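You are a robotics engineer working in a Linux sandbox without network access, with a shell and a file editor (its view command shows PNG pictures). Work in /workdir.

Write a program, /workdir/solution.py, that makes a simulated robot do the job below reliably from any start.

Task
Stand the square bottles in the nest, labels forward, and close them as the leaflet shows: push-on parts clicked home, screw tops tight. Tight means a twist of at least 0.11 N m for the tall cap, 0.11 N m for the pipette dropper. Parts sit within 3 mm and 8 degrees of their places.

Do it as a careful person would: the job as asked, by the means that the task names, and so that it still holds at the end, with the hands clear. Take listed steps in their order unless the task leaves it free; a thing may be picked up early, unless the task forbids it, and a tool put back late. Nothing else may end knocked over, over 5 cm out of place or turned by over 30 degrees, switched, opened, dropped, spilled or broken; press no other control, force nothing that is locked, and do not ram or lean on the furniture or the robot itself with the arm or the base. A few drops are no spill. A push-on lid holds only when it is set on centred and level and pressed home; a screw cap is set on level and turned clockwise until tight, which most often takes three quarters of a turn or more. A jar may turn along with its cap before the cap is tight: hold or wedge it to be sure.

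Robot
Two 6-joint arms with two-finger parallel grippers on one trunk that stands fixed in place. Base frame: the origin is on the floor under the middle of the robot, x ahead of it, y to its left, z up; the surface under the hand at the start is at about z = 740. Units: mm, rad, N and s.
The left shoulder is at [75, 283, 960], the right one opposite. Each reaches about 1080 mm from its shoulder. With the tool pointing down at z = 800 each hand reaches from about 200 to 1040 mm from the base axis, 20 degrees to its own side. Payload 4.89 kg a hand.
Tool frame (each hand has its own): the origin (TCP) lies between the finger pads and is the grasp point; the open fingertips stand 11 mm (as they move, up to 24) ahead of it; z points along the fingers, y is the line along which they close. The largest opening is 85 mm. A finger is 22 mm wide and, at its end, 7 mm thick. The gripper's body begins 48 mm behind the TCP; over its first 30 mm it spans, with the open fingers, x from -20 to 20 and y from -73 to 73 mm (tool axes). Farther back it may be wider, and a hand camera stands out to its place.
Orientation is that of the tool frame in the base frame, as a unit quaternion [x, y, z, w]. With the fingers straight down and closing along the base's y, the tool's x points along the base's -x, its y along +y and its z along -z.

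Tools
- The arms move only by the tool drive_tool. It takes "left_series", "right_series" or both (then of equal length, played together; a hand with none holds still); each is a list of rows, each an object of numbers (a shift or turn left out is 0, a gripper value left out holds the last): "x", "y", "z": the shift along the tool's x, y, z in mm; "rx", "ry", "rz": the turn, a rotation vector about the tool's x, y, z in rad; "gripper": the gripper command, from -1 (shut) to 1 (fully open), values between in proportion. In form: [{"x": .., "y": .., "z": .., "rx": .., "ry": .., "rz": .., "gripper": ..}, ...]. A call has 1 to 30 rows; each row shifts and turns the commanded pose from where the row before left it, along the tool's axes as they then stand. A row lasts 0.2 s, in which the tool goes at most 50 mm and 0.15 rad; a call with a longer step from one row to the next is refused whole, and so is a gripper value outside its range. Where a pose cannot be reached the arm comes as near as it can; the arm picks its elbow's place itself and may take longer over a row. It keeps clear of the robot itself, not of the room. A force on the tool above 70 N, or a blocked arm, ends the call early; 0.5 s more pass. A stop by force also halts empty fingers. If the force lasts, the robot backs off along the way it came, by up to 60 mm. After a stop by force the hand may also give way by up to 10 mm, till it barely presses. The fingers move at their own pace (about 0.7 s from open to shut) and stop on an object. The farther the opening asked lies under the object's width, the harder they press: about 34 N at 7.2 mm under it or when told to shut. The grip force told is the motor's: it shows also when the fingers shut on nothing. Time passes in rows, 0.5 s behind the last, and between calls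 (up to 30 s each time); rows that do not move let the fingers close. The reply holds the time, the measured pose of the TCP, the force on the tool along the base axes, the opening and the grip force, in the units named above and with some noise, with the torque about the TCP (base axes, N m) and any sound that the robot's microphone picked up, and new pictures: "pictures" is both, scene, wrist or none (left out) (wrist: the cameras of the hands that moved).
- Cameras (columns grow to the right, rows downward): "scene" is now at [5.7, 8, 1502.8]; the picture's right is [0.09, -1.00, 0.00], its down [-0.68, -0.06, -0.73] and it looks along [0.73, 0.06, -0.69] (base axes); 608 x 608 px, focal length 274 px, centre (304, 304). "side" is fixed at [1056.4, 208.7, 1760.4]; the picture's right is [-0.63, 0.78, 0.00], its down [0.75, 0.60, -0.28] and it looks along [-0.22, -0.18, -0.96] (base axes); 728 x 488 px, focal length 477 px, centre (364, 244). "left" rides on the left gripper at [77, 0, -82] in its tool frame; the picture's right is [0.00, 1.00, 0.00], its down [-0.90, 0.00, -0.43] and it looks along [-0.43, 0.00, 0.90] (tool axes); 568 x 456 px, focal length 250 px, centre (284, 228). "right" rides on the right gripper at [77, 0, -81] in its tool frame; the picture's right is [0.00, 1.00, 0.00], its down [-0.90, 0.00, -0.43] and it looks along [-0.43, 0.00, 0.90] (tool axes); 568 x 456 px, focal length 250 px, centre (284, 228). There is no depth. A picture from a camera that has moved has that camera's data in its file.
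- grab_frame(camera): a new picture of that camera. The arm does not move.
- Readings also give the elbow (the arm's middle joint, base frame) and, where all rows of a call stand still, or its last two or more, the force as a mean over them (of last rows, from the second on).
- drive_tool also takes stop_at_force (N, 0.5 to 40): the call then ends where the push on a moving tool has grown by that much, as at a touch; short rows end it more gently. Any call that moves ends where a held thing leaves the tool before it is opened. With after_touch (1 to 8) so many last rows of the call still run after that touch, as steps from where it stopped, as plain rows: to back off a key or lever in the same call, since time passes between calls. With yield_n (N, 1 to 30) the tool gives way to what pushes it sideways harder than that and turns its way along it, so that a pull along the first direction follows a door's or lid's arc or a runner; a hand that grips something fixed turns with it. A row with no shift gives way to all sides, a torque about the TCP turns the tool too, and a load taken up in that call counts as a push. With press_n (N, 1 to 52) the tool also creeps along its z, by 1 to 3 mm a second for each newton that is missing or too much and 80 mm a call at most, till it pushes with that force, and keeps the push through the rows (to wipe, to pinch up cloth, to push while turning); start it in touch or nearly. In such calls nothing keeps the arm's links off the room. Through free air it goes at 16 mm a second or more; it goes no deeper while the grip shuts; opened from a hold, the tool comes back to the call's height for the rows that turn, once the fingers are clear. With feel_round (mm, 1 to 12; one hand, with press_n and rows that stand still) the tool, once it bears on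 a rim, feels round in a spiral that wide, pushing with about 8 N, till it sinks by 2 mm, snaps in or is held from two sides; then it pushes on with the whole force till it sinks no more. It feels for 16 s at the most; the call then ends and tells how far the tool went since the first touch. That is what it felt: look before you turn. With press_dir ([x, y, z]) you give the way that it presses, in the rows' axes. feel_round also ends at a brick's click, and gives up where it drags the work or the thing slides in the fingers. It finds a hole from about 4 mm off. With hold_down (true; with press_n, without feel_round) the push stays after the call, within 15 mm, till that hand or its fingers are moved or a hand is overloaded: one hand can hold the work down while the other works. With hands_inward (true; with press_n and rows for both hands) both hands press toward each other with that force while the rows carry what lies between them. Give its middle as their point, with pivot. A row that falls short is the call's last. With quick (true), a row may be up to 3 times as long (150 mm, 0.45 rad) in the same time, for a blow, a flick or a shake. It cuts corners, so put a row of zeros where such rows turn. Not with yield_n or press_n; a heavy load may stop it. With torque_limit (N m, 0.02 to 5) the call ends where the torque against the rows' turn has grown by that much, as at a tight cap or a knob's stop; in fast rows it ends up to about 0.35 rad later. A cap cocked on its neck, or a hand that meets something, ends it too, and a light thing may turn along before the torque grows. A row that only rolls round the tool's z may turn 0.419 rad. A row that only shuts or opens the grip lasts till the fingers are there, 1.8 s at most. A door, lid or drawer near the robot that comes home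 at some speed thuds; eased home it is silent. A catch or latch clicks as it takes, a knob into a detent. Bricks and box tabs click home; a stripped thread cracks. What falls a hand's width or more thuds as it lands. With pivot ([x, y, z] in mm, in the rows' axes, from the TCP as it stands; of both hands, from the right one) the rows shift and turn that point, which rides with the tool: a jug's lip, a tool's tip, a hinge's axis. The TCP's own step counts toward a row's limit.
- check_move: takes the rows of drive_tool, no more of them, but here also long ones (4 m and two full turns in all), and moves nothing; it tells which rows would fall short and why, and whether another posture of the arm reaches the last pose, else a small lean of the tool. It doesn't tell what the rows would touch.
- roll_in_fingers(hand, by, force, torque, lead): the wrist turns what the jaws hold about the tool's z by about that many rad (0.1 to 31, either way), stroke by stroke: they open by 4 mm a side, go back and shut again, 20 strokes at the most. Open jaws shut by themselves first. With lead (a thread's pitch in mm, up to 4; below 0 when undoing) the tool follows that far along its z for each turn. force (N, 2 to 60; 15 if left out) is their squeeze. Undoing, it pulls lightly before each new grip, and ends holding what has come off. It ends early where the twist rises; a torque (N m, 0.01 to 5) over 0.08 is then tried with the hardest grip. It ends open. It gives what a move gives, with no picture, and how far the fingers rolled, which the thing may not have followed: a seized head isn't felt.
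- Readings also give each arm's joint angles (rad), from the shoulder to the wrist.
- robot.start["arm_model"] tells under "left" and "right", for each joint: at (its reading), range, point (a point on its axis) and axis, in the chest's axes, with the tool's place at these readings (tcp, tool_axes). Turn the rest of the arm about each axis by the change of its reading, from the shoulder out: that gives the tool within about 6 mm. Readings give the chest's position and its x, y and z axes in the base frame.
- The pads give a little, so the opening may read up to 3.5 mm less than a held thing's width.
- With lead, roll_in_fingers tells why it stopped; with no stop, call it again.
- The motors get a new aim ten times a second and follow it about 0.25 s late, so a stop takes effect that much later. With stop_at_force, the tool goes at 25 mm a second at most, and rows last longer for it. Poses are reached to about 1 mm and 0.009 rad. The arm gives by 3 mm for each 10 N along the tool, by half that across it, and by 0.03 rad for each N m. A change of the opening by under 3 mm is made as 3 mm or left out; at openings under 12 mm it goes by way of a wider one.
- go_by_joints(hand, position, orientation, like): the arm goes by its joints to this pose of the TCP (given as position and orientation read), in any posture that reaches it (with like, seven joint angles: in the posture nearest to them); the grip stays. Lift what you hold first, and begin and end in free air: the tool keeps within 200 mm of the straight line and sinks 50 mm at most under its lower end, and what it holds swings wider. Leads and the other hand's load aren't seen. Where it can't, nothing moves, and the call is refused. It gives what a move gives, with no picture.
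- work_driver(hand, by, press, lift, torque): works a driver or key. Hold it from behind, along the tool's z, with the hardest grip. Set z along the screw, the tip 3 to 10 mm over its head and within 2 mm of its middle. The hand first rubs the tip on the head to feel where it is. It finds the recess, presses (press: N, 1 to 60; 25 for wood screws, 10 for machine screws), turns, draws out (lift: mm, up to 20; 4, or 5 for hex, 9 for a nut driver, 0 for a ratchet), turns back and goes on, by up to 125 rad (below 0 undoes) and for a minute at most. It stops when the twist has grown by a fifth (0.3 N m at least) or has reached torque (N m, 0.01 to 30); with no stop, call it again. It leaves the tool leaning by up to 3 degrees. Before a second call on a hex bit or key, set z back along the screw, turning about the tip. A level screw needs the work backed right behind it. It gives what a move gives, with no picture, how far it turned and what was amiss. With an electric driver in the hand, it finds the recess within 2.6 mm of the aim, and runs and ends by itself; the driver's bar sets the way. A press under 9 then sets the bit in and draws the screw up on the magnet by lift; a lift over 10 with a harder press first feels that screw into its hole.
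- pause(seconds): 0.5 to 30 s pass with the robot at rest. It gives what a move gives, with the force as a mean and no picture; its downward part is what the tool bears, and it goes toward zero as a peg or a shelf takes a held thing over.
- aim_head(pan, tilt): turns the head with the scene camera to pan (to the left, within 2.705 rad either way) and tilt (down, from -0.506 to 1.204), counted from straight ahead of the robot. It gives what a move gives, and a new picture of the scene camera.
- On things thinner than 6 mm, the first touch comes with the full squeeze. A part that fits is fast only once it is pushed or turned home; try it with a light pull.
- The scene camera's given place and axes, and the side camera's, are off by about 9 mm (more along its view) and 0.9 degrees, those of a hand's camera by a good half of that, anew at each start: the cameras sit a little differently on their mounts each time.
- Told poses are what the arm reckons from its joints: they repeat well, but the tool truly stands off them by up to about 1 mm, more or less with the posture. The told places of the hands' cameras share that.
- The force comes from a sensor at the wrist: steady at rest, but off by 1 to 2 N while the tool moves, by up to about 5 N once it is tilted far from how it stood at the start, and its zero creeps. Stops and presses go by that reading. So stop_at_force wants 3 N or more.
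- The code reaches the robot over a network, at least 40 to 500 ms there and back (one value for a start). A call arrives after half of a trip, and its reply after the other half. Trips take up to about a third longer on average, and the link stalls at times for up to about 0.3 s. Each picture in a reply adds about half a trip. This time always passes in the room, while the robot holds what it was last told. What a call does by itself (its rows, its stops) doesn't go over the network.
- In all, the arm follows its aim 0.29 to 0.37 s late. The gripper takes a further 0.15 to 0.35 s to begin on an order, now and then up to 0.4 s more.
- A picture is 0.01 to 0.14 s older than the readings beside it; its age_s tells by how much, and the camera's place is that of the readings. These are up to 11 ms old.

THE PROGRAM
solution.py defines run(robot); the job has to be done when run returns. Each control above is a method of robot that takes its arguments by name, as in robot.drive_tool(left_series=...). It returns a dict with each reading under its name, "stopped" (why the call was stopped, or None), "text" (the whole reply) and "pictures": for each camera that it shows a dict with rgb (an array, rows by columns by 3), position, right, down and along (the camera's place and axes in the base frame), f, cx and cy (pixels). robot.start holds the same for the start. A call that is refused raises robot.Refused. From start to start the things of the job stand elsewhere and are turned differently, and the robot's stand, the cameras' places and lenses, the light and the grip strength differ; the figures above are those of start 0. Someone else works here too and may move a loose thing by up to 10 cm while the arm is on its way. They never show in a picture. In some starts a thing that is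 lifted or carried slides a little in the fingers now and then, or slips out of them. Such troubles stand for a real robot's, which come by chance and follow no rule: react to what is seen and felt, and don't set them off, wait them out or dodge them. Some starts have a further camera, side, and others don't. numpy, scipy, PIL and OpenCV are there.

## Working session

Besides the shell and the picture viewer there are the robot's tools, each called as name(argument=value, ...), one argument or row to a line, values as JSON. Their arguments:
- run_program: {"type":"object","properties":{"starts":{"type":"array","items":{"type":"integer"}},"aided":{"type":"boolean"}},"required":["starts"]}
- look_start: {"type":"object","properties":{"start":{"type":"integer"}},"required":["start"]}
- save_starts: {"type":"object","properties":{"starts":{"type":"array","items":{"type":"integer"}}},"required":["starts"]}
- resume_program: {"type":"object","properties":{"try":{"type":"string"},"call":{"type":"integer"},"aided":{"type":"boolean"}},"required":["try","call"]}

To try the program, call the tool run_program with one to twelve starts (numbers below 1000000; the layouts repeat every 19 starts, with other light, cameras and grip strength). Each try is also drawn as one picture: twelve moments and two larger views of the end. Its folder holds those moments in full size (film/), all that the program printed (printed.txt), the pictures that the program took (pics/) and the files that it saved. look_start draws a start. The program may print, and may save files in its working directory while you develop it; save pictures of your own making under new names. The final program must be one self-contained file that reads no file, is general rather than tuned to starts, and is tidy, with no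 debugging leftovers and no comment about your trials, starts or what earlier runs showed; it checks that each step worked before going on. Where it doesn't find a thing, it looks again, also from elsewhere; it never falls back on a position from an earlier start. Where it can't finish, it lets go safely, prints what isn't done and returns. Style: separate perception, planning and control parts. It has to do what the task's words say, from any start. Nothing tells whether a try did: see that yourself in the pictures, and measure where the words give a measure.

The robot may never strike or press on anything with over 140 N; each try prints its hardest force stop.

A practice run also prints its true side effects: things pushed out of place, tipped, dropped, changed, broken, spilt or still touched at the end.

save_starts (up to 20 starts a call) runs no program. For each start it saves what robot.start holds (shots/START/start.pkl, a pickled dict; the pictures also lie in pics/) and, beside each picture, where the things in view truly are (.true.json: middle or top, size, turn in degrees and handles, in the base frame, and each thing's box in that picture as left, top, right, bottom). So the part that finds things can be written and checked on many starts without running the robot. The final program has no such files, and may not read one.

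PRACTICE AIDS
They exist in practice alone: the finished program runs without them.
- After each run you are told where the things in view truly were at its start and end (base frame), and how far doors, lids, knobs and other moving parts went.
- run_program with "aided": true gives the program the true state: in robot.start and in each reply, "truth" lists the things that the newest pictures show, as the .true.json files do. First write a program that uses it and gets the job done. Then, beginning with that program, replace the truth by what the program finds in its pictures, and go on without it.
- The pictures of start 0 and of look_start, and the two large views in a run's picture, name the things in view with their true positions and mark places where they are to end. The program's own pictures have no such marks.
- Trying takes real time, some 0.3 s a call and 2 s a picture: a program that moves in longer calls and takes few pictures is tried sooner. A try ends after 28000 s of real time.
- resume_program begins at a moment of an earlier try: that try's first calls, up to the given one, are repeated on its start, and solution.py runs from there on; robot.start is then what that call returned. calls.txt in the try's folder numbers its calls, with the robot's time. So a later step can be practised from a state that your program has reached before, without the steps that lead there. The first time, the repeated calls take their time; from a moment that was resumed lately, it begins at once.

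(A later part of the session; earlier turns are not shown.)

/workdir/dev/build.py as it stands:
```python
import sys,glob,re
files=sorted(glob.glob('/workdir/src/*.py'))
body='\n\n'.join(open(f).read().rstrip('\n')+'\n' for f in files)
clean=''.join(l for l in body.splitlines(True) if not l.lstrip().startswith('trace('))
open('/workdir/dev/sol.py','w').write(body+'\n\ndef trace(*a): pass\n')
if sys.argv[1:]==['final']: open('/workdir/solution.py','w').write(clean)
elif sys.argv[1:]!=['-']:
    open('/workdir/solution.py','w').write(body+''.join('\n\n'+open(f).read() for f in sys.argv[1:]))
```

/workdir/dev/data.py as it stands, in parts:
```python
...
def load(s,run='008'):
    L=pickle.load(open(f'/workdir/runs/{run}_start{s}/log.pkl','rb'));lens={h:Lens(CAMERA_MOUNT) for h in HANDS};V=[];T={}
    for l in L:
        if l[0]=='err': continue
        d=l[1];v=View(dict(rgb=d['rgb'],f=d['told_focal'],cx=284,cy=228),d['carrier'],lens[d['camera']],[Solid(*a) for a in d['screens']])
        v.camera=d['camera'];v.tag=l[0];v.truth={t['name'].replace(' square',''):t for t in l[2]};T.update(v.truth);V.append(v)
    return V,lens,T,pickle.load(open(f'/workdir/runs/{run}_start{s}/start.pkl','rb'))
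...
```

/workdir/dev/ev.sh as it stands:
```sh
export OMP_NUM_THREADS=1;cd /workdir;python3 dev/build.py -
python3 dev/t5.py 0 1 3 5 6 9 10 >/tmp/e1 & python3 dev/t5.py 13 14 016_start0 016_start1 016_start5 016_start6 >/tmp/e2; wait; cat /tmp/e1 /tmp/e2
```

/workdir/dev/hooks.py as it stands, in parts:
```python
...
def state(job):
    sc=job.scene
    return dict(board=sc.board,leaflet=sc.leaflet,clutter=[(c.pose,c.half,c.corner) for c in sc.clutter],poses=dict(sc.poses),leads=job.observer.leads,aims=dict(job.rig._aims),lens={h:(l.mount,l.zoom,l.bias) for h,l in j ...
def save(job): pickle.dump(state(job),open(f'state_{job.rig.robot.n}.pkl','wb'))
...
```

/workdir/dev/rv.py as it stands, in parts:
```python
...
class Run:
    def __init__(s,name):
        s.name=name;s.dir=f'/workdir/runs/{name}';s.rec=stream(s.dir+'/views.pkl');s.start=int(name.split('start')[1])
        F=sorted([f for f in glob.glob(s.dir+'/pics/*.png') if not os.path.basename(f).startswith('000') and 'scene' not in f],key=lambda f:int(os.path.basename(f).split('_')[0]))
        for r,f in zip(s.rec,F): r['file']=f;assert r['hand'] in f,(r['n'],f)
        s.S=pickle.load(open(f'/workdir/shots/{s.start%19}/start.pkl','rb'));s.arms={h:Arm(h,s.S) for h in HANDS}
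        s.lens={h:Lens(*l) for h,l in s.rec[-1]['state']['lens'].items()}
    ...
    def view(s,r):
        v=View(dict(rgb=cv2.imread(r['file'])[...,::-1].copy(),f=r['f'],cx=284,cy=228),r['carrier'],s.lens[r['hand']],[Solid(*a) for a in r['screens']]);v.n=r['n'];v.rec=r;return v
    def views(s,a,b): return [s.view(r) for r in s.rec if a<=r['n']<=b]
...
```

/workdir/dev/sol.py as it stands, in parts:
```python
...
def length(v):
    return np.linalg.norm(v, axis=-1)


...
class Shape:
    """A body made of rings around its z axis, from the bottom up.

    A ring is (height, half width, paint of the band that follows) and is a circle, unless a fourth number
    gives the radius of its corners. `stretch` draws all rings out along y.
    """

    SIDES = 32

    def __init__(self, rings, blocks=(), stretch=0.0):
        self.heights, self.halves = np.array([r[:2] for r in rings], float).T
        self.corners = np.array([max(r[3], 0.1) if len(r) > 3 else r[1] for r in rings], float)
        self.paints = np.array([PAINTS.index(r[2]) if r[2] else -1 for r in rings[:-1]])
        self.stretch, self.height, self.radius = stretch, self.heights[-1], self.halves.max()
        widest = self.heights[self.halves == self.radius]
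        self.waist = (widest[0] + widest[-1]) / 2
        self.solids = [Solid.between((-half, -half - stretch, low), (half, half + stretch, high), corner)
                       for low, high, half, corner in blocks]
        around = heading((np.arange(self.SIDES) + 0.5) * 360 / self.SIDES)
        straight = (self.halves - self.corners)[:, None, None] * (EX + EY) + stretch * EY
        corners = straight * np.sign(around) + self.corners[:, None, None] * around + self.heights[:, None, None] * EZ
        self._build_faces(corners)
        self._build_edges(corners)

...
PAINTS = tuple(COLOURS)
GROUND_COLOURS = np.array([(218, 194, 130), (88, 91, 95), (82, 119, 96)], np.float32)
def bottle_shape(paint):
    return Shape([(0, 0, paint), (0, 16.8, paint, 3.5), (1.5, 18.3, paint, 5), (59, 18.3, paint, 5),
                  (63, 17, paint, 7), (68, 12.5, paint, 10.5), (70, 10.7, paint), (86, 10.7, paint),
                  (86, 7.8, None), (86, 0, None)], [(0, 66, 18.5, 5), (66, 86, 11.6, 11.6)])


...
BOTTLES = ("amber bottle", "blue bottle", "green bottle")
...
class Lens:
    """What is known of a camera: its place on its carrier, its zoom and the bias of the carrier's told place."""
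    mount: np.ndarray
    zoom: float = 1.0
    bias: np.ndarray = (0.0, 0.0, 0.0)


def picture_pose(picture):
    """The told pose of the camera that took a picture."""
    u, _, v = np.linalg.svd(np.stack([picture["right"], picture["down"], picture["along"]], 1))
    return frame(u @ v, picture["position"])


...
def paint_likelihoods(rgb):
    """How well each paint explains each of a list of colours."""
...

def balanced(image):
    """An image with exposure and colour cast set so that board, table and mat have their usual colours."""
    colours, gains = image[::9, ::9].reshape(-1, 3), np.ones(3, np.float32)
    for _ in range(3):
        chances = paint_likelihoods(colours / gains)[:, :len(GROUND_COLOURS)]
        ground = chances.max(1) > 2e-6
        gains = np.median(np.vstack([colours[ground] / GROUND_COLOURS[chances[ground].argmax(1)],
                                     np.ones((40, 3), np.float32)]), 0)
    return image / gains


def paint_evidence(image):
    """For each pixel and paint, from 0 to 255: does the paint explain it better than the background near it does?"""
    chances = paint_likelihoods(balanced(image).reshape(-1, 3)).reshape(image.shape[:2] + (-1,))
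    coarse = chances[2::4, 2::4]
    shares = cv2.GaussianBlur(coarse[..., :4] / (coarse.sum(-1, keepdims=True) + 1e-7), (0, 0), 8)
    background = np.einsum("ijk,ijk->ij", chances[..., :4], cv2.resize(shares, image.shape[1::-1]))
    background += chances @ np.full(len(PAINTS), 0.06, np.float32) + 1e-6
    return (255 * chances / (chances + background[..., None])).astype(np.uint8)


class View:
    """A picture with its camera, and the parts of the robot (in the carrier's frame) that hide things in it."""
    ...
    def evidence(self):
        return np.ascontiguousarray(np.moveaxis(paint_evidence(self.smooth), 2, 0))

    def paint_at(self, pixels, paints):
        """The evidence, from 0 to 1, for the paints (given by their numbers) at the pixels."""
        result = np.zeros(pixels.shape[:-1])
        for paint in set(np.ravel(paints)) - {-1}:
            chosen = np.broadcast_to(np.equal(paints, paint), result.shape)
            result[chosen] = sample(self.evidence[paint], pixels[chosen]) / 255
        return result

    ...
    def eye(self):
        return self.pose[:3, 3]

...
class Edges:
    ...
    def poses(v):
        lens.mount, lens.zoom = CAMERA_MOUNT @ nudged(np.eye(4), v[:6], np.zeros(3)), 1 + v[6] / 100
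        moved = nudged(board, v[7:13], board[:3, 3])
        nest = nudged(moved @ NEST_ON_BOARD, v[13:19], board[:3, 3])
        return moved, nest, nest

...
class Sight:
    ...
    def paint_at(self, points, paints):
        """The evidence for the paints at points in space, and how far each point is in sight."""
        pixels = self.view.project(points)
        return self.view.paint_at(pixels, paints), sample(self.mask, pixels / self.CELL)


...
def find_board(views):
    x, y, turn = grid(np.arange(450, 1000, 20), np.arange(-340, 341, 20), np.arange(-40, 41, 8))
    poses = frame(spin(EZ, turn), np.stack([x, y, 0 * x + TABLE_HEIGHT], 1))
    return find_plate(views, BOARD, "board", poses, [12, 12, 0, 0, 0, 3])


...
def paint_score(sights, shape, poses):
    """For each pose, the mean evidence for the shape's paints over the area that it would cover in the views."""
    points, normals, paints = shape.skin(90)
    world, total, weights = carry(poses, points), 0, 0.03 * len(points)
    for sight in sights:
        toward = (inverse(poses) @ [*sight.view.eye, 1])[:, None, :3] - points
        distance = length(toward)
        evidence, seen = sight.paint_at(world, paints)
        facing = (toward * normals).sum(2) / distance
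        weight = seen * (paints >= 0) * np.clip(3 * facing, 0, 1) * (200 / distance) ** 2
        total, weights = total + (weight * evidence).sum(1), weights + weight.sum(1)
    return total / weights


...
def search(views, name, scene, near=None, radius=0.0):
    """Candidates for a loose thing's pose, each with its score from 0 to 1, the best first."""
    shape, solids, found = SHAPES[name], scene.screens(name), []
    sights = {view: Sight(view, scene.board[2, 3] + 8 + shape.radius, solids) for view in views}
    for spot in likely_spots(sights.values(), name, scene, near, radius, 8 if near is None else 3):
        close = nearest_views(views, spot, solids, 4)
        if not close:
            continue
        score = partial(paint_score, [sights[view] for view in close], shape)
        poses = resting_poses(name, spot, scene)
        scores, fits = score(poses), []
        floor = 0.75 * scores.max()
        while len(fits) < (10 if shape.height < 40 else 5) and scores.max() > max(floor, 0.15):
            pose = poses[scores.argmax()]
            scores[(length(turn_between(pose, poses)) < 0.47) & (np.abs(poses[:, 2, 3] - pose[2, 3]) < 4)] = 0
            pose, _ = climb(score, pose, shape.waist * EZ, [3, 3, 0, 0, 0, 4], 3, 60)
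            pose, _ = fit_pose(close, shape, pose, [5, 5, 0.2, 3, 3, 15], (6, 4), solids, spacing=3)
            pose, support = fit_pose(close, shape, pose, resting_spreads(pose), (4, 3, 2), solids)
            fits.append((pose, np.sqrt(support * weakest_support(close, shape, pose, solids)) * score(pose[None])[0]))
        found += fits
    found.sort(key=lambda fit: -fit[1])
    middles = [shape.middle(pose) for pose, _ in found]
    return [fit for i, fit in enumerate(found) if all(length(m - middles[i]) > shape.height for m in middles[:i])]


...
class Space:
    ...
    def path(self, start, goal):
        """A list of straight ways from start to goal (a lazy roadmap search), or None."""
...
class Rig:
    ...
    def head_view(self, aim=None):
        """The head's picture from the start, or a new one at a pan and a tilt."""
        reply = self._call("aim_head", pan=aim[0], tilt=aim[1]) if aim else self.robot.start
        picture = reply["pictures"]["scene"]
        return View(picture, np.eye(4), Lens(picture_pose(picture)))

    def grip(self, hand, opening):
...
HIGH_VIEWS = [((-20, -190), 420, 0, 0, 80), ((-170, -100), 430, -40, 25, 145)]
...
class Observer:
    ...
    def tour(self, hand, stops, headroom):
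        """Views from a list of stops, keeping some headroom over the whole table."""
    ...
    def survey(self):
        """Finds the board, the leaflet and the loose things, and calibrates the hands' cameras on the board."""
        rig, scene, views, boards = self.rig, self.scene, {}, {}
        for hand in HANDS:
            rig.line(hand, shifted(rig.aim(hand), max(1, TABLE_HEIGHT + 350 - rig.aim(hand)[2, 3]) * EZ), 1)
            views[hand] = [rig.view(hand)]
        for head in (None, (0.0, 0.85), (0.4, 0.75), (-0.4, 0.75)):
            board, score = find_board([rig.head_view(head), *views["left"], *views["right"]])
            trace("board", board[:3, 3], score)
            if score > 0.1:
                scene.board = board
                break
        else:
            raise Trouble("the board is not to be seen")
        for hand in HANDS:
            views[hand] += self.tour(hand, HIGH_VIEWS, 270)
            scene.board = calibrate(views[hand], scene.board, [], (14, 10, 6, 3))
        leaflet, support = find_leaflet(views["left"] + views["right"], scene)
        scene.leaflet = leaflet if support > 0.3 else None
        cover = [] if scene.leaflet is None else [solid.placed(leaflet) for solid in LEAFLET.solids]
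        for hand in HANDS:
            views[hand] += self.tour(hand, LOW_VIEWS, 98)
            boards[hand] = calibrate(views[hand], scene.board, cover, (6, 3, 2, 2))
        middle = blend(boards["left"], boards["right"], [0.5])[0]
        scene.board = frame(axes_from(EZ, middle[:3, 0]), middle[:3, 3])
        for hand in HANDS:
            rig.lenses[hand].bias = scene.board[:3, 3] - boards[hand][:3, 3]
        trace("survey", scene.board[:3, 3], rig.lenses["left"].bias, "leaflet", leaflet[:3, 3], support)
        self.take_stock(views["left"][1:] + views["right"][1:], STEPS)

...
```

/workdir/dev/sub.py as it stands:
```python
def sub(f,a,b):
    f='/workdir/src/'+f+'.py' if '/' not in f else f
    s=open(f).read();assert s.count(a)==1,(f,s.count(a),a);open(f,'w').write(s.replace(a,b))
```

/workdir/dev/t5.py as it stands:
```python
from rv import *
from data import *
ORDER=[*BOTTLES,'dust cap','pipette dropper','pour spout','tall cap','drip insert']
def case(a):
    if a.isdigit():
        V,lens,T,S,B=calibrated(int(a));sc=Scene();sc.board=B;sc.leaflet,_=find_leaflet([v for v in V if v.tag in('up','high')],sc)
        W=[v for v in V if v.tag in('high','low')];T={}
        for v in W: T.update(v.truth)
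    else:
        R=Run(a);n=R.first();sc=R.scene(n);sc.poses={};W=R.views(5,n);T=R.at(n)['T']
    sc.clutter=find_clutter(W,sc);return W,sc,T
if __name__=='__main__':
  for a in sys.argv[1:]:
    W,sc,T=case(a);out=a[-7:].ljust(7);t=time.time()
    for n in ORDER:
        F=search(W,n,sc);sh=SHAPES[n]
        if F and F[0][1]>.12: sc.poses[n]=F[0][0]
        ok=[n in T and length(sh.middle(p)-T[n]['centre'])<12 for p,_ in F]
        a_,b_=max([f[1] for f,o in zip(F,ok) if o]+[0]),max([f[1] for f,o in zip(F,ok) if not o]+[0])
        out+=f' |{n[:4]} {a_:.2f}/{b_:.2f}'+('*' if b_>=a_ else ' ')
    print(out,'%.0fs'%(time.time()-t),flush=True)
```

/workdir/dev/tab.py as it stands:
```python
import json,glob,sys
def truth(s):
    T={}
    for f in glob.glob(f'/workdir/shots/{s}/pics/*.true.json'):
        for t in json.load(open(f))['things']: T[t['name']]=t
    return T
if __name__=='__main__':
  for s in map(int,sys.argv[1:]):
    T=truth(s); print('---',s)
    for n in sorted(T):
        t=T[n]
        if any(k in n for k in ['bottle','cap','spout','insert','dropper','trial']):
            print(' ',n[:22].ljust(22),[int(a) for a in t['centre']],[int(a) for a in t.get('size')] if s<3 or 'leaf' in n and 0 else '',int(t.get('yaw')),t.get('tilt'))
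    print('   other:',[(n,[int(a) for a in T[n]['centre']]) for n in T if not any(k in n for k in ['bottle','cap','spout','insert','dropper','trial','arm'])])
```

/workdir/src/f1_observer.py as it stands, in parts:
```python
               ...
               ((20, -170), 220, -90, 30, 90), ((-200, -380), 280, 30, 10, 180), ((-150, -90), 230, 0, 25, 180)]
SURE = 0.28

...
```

```bash
cd /workdir && export OMP_NUM_THREADS=1 && python3 - <<'E'
import sys;sys.path.insert(0,'dev')
from sub import sub
sub('c1_camera','''    """What is known of a camera: its place on its carrier, its zoom and the bias of the carrier's told place."""
    mount: np.ndarray
    zoom: float = 1.0
    bias: np.ndarray = (0.0, 0.0, 0.0)
''','''    """What is known of a camera."""
    mount: np.ndarray                   # its place on its carrier
    zoom: float = 1.0
    bias: np.ndarray = (0.0, 0.0, 0.0)  # of the carrier's told place
    cast: np.ndarray = 1.0              # the gain of each colour
''')
sub('c1_camera','''def balanced(image):
    """An image with exposure and colour cast set so that board, table and mat have their usual colours."""
    colours, gains = image[::9, ::9].reshape(-1, 3), np.ones(3, np.float32)
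    for _ in range(3):
        chances = paint_likelihoods(colours / gains)[:, :len(GROUND_COLOURS)]
        ground = chances.max(1) > 2e-6
        gains = np.median(np.vstack([colours[ground] / GROUND_COLOURS[chances[ground].argmax(1)],
                                     np.ones((40, 3), np.float32)]), 0)
    return image / gains
''','''def colour_cast(views):
    """A camera's gain of each colour, from the hue that the grey table has in its views."""
    ratios = np.vstack([view.smooth[::7, ::7].reshape(-1, 3) for view in views]) / GROUND_COLOURS[1]
    ratios = ratios[np.abs(ratios.mean(1) - 1.15) < 0.4]
    hues, cast = ratios / ratios.mean(1, keepdims=True), np.ones(3, np.float32)
    for tolerance in (0.13, 0.07, 0.04):
        cast = np.median(np.vstack([hues[length(hues - cast) < tolerance], cast]), 0)
    return cast


def exposed(image):
    """An image with its exposure set so that board, table and mat are as light as usual."""
    colours, gain = image[::9, ::9].reshape(-1, 3), 1.0
    for _ in range(3):
        chances = paint_likelihoods(colours / gain)[:, :len(GROUND_COLOURS)]
        ratios = colours.sum(1) / GROUND_COLOURS.sum(1)[chances.argmax(1)]
        gain = float(np.median(np.append(ratios[chances.max(1) > 2e-6], np.ones(40))))
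    return image / gain
''')
sub('c1_camera','paint_likelihoods(balanced(image)','paint_likelihoods(exposed(image)')
sub('c1_camera','paint_evidence(self.smooth), 2, 0)','paint_evidence(self.smooth / self.lens.cast), 2, 0)')
sub('f1_observer','''            views[hand] = [rig.view(hand)]
''','''            views[hand] = [rig.view(hand)]
            rig.lenses[hand].cast = colour_cast(views[hand])
''')
sub('f1_observer','''            views[hand] += self.tour(hand, HIGH_VIEWS, 270)
''','''            views[hand] += self.tour(hand, HIGH_VIEWS, 270)
            rig.lenses[hand].cast = colour_cast(views[hand])
''')
sub('e_control','''        return View(picture, np.eye(4), Lens(picture_pose(picture)))
''','''        view = View(picture, np.eye(4), Lens(picture_pose(picture)))
        view.lens.cast = colour_cast([view])
        return view
''')
# labels
sub('b_models','''    gives the radius of its corners. `stretch` draws all rings out along y.
''','''    gives the radius of its corners. `stretch` draws all rings out along y; between the heights of `label`, any
    side may be white.
''')
sub('b_models','''    def __init__(self, rings, blocks=(), stretch=0.0):
''','''    def __init__(self, rings, blocks=(), stretch=0.0, label=()):
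''')
sub('b_models','''        self.stretch, self.height, self.radius = stretch, self.heights[-1], self.halves.max()
''','''        self.stretch, self.label, self.height, self.radius = stretch, label, self.heights[-1], self.halves.max()
''')
sub('b_models','(66, 86, 11.6, 11.6)])','(66, 86, 11.6, 11.6)], label=(26, 56))')
sub('c4_search','''        evidence, seen = sight.paint_at(world, paints)
        facing''','''        evidence, seen = sight.paint_at(world, paints)
        if shape.label:
            band = np.searchsorted(shape.label, points[:, 2]) == 1
            evidence[:, band] += 0.8 * sight.paint_at(world[:, band], PAINTS.index("white"))[0]
        facing''')
sub('c4_search','''        floor = 0.75 * scores.max()
        while len(fits) < (10 if shape.height < 40 else 5) and scores.max() > max(floor, 0.15):
''','''        floor = max(0.75 * scores.max(), 0.15)
        scores[poses[:, 2, 2] > 0.9] *= 1.0 if name in BOTTLES else 1.25
        while len(fits) < (11 if shape.height < 40 else 6) and scores.max() > floor:
''')
sub('dev/hooks.py','(l.mount,l.zoom,l.bias)','(l.mount,l.zoom,l.bias,l.cast)')
sub('dev/t5.py','''    sc.clutter=find''','''    for l in {id(v.lens):v.lens for v in W}.values():
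        U=[v for v in W if v.lens is l];l.cast=colour_cast(U[:2])
        for v in U: v.__dict__.pop('evidence',None)
    sc.clutter=find''')
E
time bash dev/ev.sh; python3 - <<'E'
import sys;sys.path.insert(0,'dev')
from rv import *
from tab import truth
for s in range(20):
    S=pickle.load(open(f'shots/{s}/start.pkl','rb'));V=[]
    for c in ('scene','left','right'):
        p=S['pictures'][c];v=View(p,np.eye(4),Lens(picture_pose(p)));v.lens.cast=colour_cast([v]);V.append(v)
    b,sc=find_board(V);t=truth(s).get('closure trial board');print(s,[ (100*(v.lens.cast-1)).round().astype(int).tolist() for v in V],t and (b[:2,3]-t['centre'][:2]).round(),'%.2f'%sc,end='; ')
E
```

```text
0       |ambe 0.63/0.00  |blue 0.61/0.00  |gree 0.44/0.00  |dust 0.75/0.00  |pipe 0.32/0.09  |pour 0.29/0.11  |tall 0.44/0.17  |drip 0.57/0.24  16s
1       |ambe 0.64/0.00  |blue 0.53/0.00  |gree 0.61/0.00  |dust 0.63/0.00  |pipe 0.34/0.08  |pour 0.45/0.19  |tall 0.49/0.13  |drip 0.32/0.29  15s
3       |ambe 0.53/0.00  |blue 0.54/0.00  |gree 0.55/0.00  |dust 0.71/0.00  |pipe 0.41/0.04  |pour 0.39/0.13  |tall 0.68/0.19  |drip 0.55/0.27  16s
5       |ambe 0.55/0.00  |blue 0.56/0.00  |gree 0.69/0.00  |dust 0.56/0.00  |pipe 0.39/0.08  |pour 0.38/0.09  |tall 0.55/0.14  |drip 0.51/0.26  17s
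6       |ambe 0.60/0.00  |blue 0.56/0.00  |gree 0.51/0.00  |dust 0.33/0.00  |pipe 0.00/0.46* |pour 0.30/0.10  |tall 0.56/0.18  |drip 0.51/0.32  16s
9       |ambe 0.63/0.00  |blue 0.48/0.00  |gree 0.56/0.00  |dust 0.73/0.00  |pipe 0.40/0.04  |pour 0.34/0.09  |tall 0.55/0.19  |drip 0.48/0.27  13s
10      |ambe 0.65/0.00  |blue 0.62/0.00  |gree 0.59/0.00  |dust 0.77/0.00  |pipe 0.38/0.06  |pour 0.32/0.09  |tall 0.65/0.05  |drip 0.48/0.28  16s
13      |ambe 0.62/0.00  |blue 0.53/0.00  |gree 0.64/0.00  |dust 0.76/0.00  |pipe 0.38/0.05  |pour 0.37/0.14  |tall 0.22/0.15  |drip 0.34/0.27  16s
14      |ambe 0.45/0.00  |blue 0.62/0.00  |gree 0.53/0.00  |dust 0.74/0.00  |pipe 0.40/0.05  |pour 0.36/0.14  |tall 0.54/0.17  |drip 0.54/0.24  14s
_start0 |ambe 0.63/0.00  |blue 0.66/0.00  |gree 0.49/0.00  |dust 0.73/0.00  |pipe 0.34/0.08  |pour 0.28/0.13  |tall 0.45/0.15  |drip 0.58/0.14  16s
_start1 |ambe 0.65/0.00  |blue 0.53/0.00  |gree 0.63/0.00  |dust 0.62/0.00  |pipe 0.34/0.09  |pour 0.43/0.18  |tall 0.58/0.14  |drip 0.30/0.28  15s
_start5 |ambe 0.52/0.00  |blue 0.54/0.00  |gree 0.71/0.00  |dust 0.59/0.00  |pipe 0.40/0.07  |pour 0.37/0.10  |tall 0.57/0.10  |drip 0.49/0.24  17s
_start6 |ambe 0.62/0.00  |blue 0.58/0.00  |gree 0.64/0.00  |dust 0.49/0.00  |pipe 0.43/0.07  |pour 0.40/0.08  |tall 0.58/0.17  |drip 0.52/0.25  15s
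0 [[0, 1, -1], [3, 0, -3], [0, 0, 1]] [-1. -4.] 0.50; 1 [[6, 1, -6], [1, 1, -2], [5, 0, -5]] [-3.  1.] 0.66; 2 [[1, -1, 0], [5, 0, -4], [0, 1, -1]] [ 3. -7.] 0.59; 3 [[5, 0, -4], [3, 0, -3], [4, 0, -4]] [-8.  0.] 0.48; 4 [[5, 0, -5], [2, 1, -3], [3, 0, -3]] [4. 4.] 0.59; 5 [[5, 0, -5], [8, -1, -7], [-3, 2, 1]] [-2.  5.] 0.60; 6 [[3, -1, -1], [7, -3, -4], [3, -1, -2]] [0. 4.] 0.55; 7 [[2, 0, -2], [4, 0, -5], [6, -1, -6]] [-2. 17.] 0.36; 8 [[10, 0, -9], [5, 0, -5], [7, 0, -7]] [ 2. -0.] 0.40; 9 [[3, 0, -2], [-3, 2, 2], [-1, 0, 1]] [1. 0.] 0.82; 10 [[0, 0, 1], [-1, 0, 1], [-5, 3, 3]] [7. 2.] 0.52; 11 [[4, 1, -4], [3, 0, -4], [3, 1, -4]] None 0.51; 12 [[-1, 1, 0], [1, 1, -2], [4, 0, -4]] [-2.  1.] 0.51; 13 [[4, 0, -4], [1, 0, -1], [1, 1, -2]] [4. 3.] 0.51; 14 [[5, 0, -5], [5, -2, -3], [3, -1, -2]] [2. 2.] 0.49; 15 [[1, -2, 1], [-1, -2, 3], [-1, -2, 4]] [ 3. -6.] 0.45; 16 [[4, -1, -3], [-1, 0, 1], [4, -2, -2]] [-9. -1.] 0.64; 17 [[0, -1, 1], [-4, -1, 4], [-4, -1, 6]] [-3. -5.] 0.46; 18 [[4, 0, -4], [5, 2, -7], [0, 0, 0]] [-3. -2.] 0.62; 19 [[1, 0, -1], [-3, 0, 3], [-2, 0, 2]] None 0.63; 
real	2m2.422s
user	3m42.085s
sys	0m1.315s
```

```bash
cd /workdir && sed -i 's/^SURE = 0.28/SURE = 0.26/' src/f1_observer.py && python3 dev/build.py dev/hooks.py && python3 -c "import solution"
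```

```text
(no output)
```

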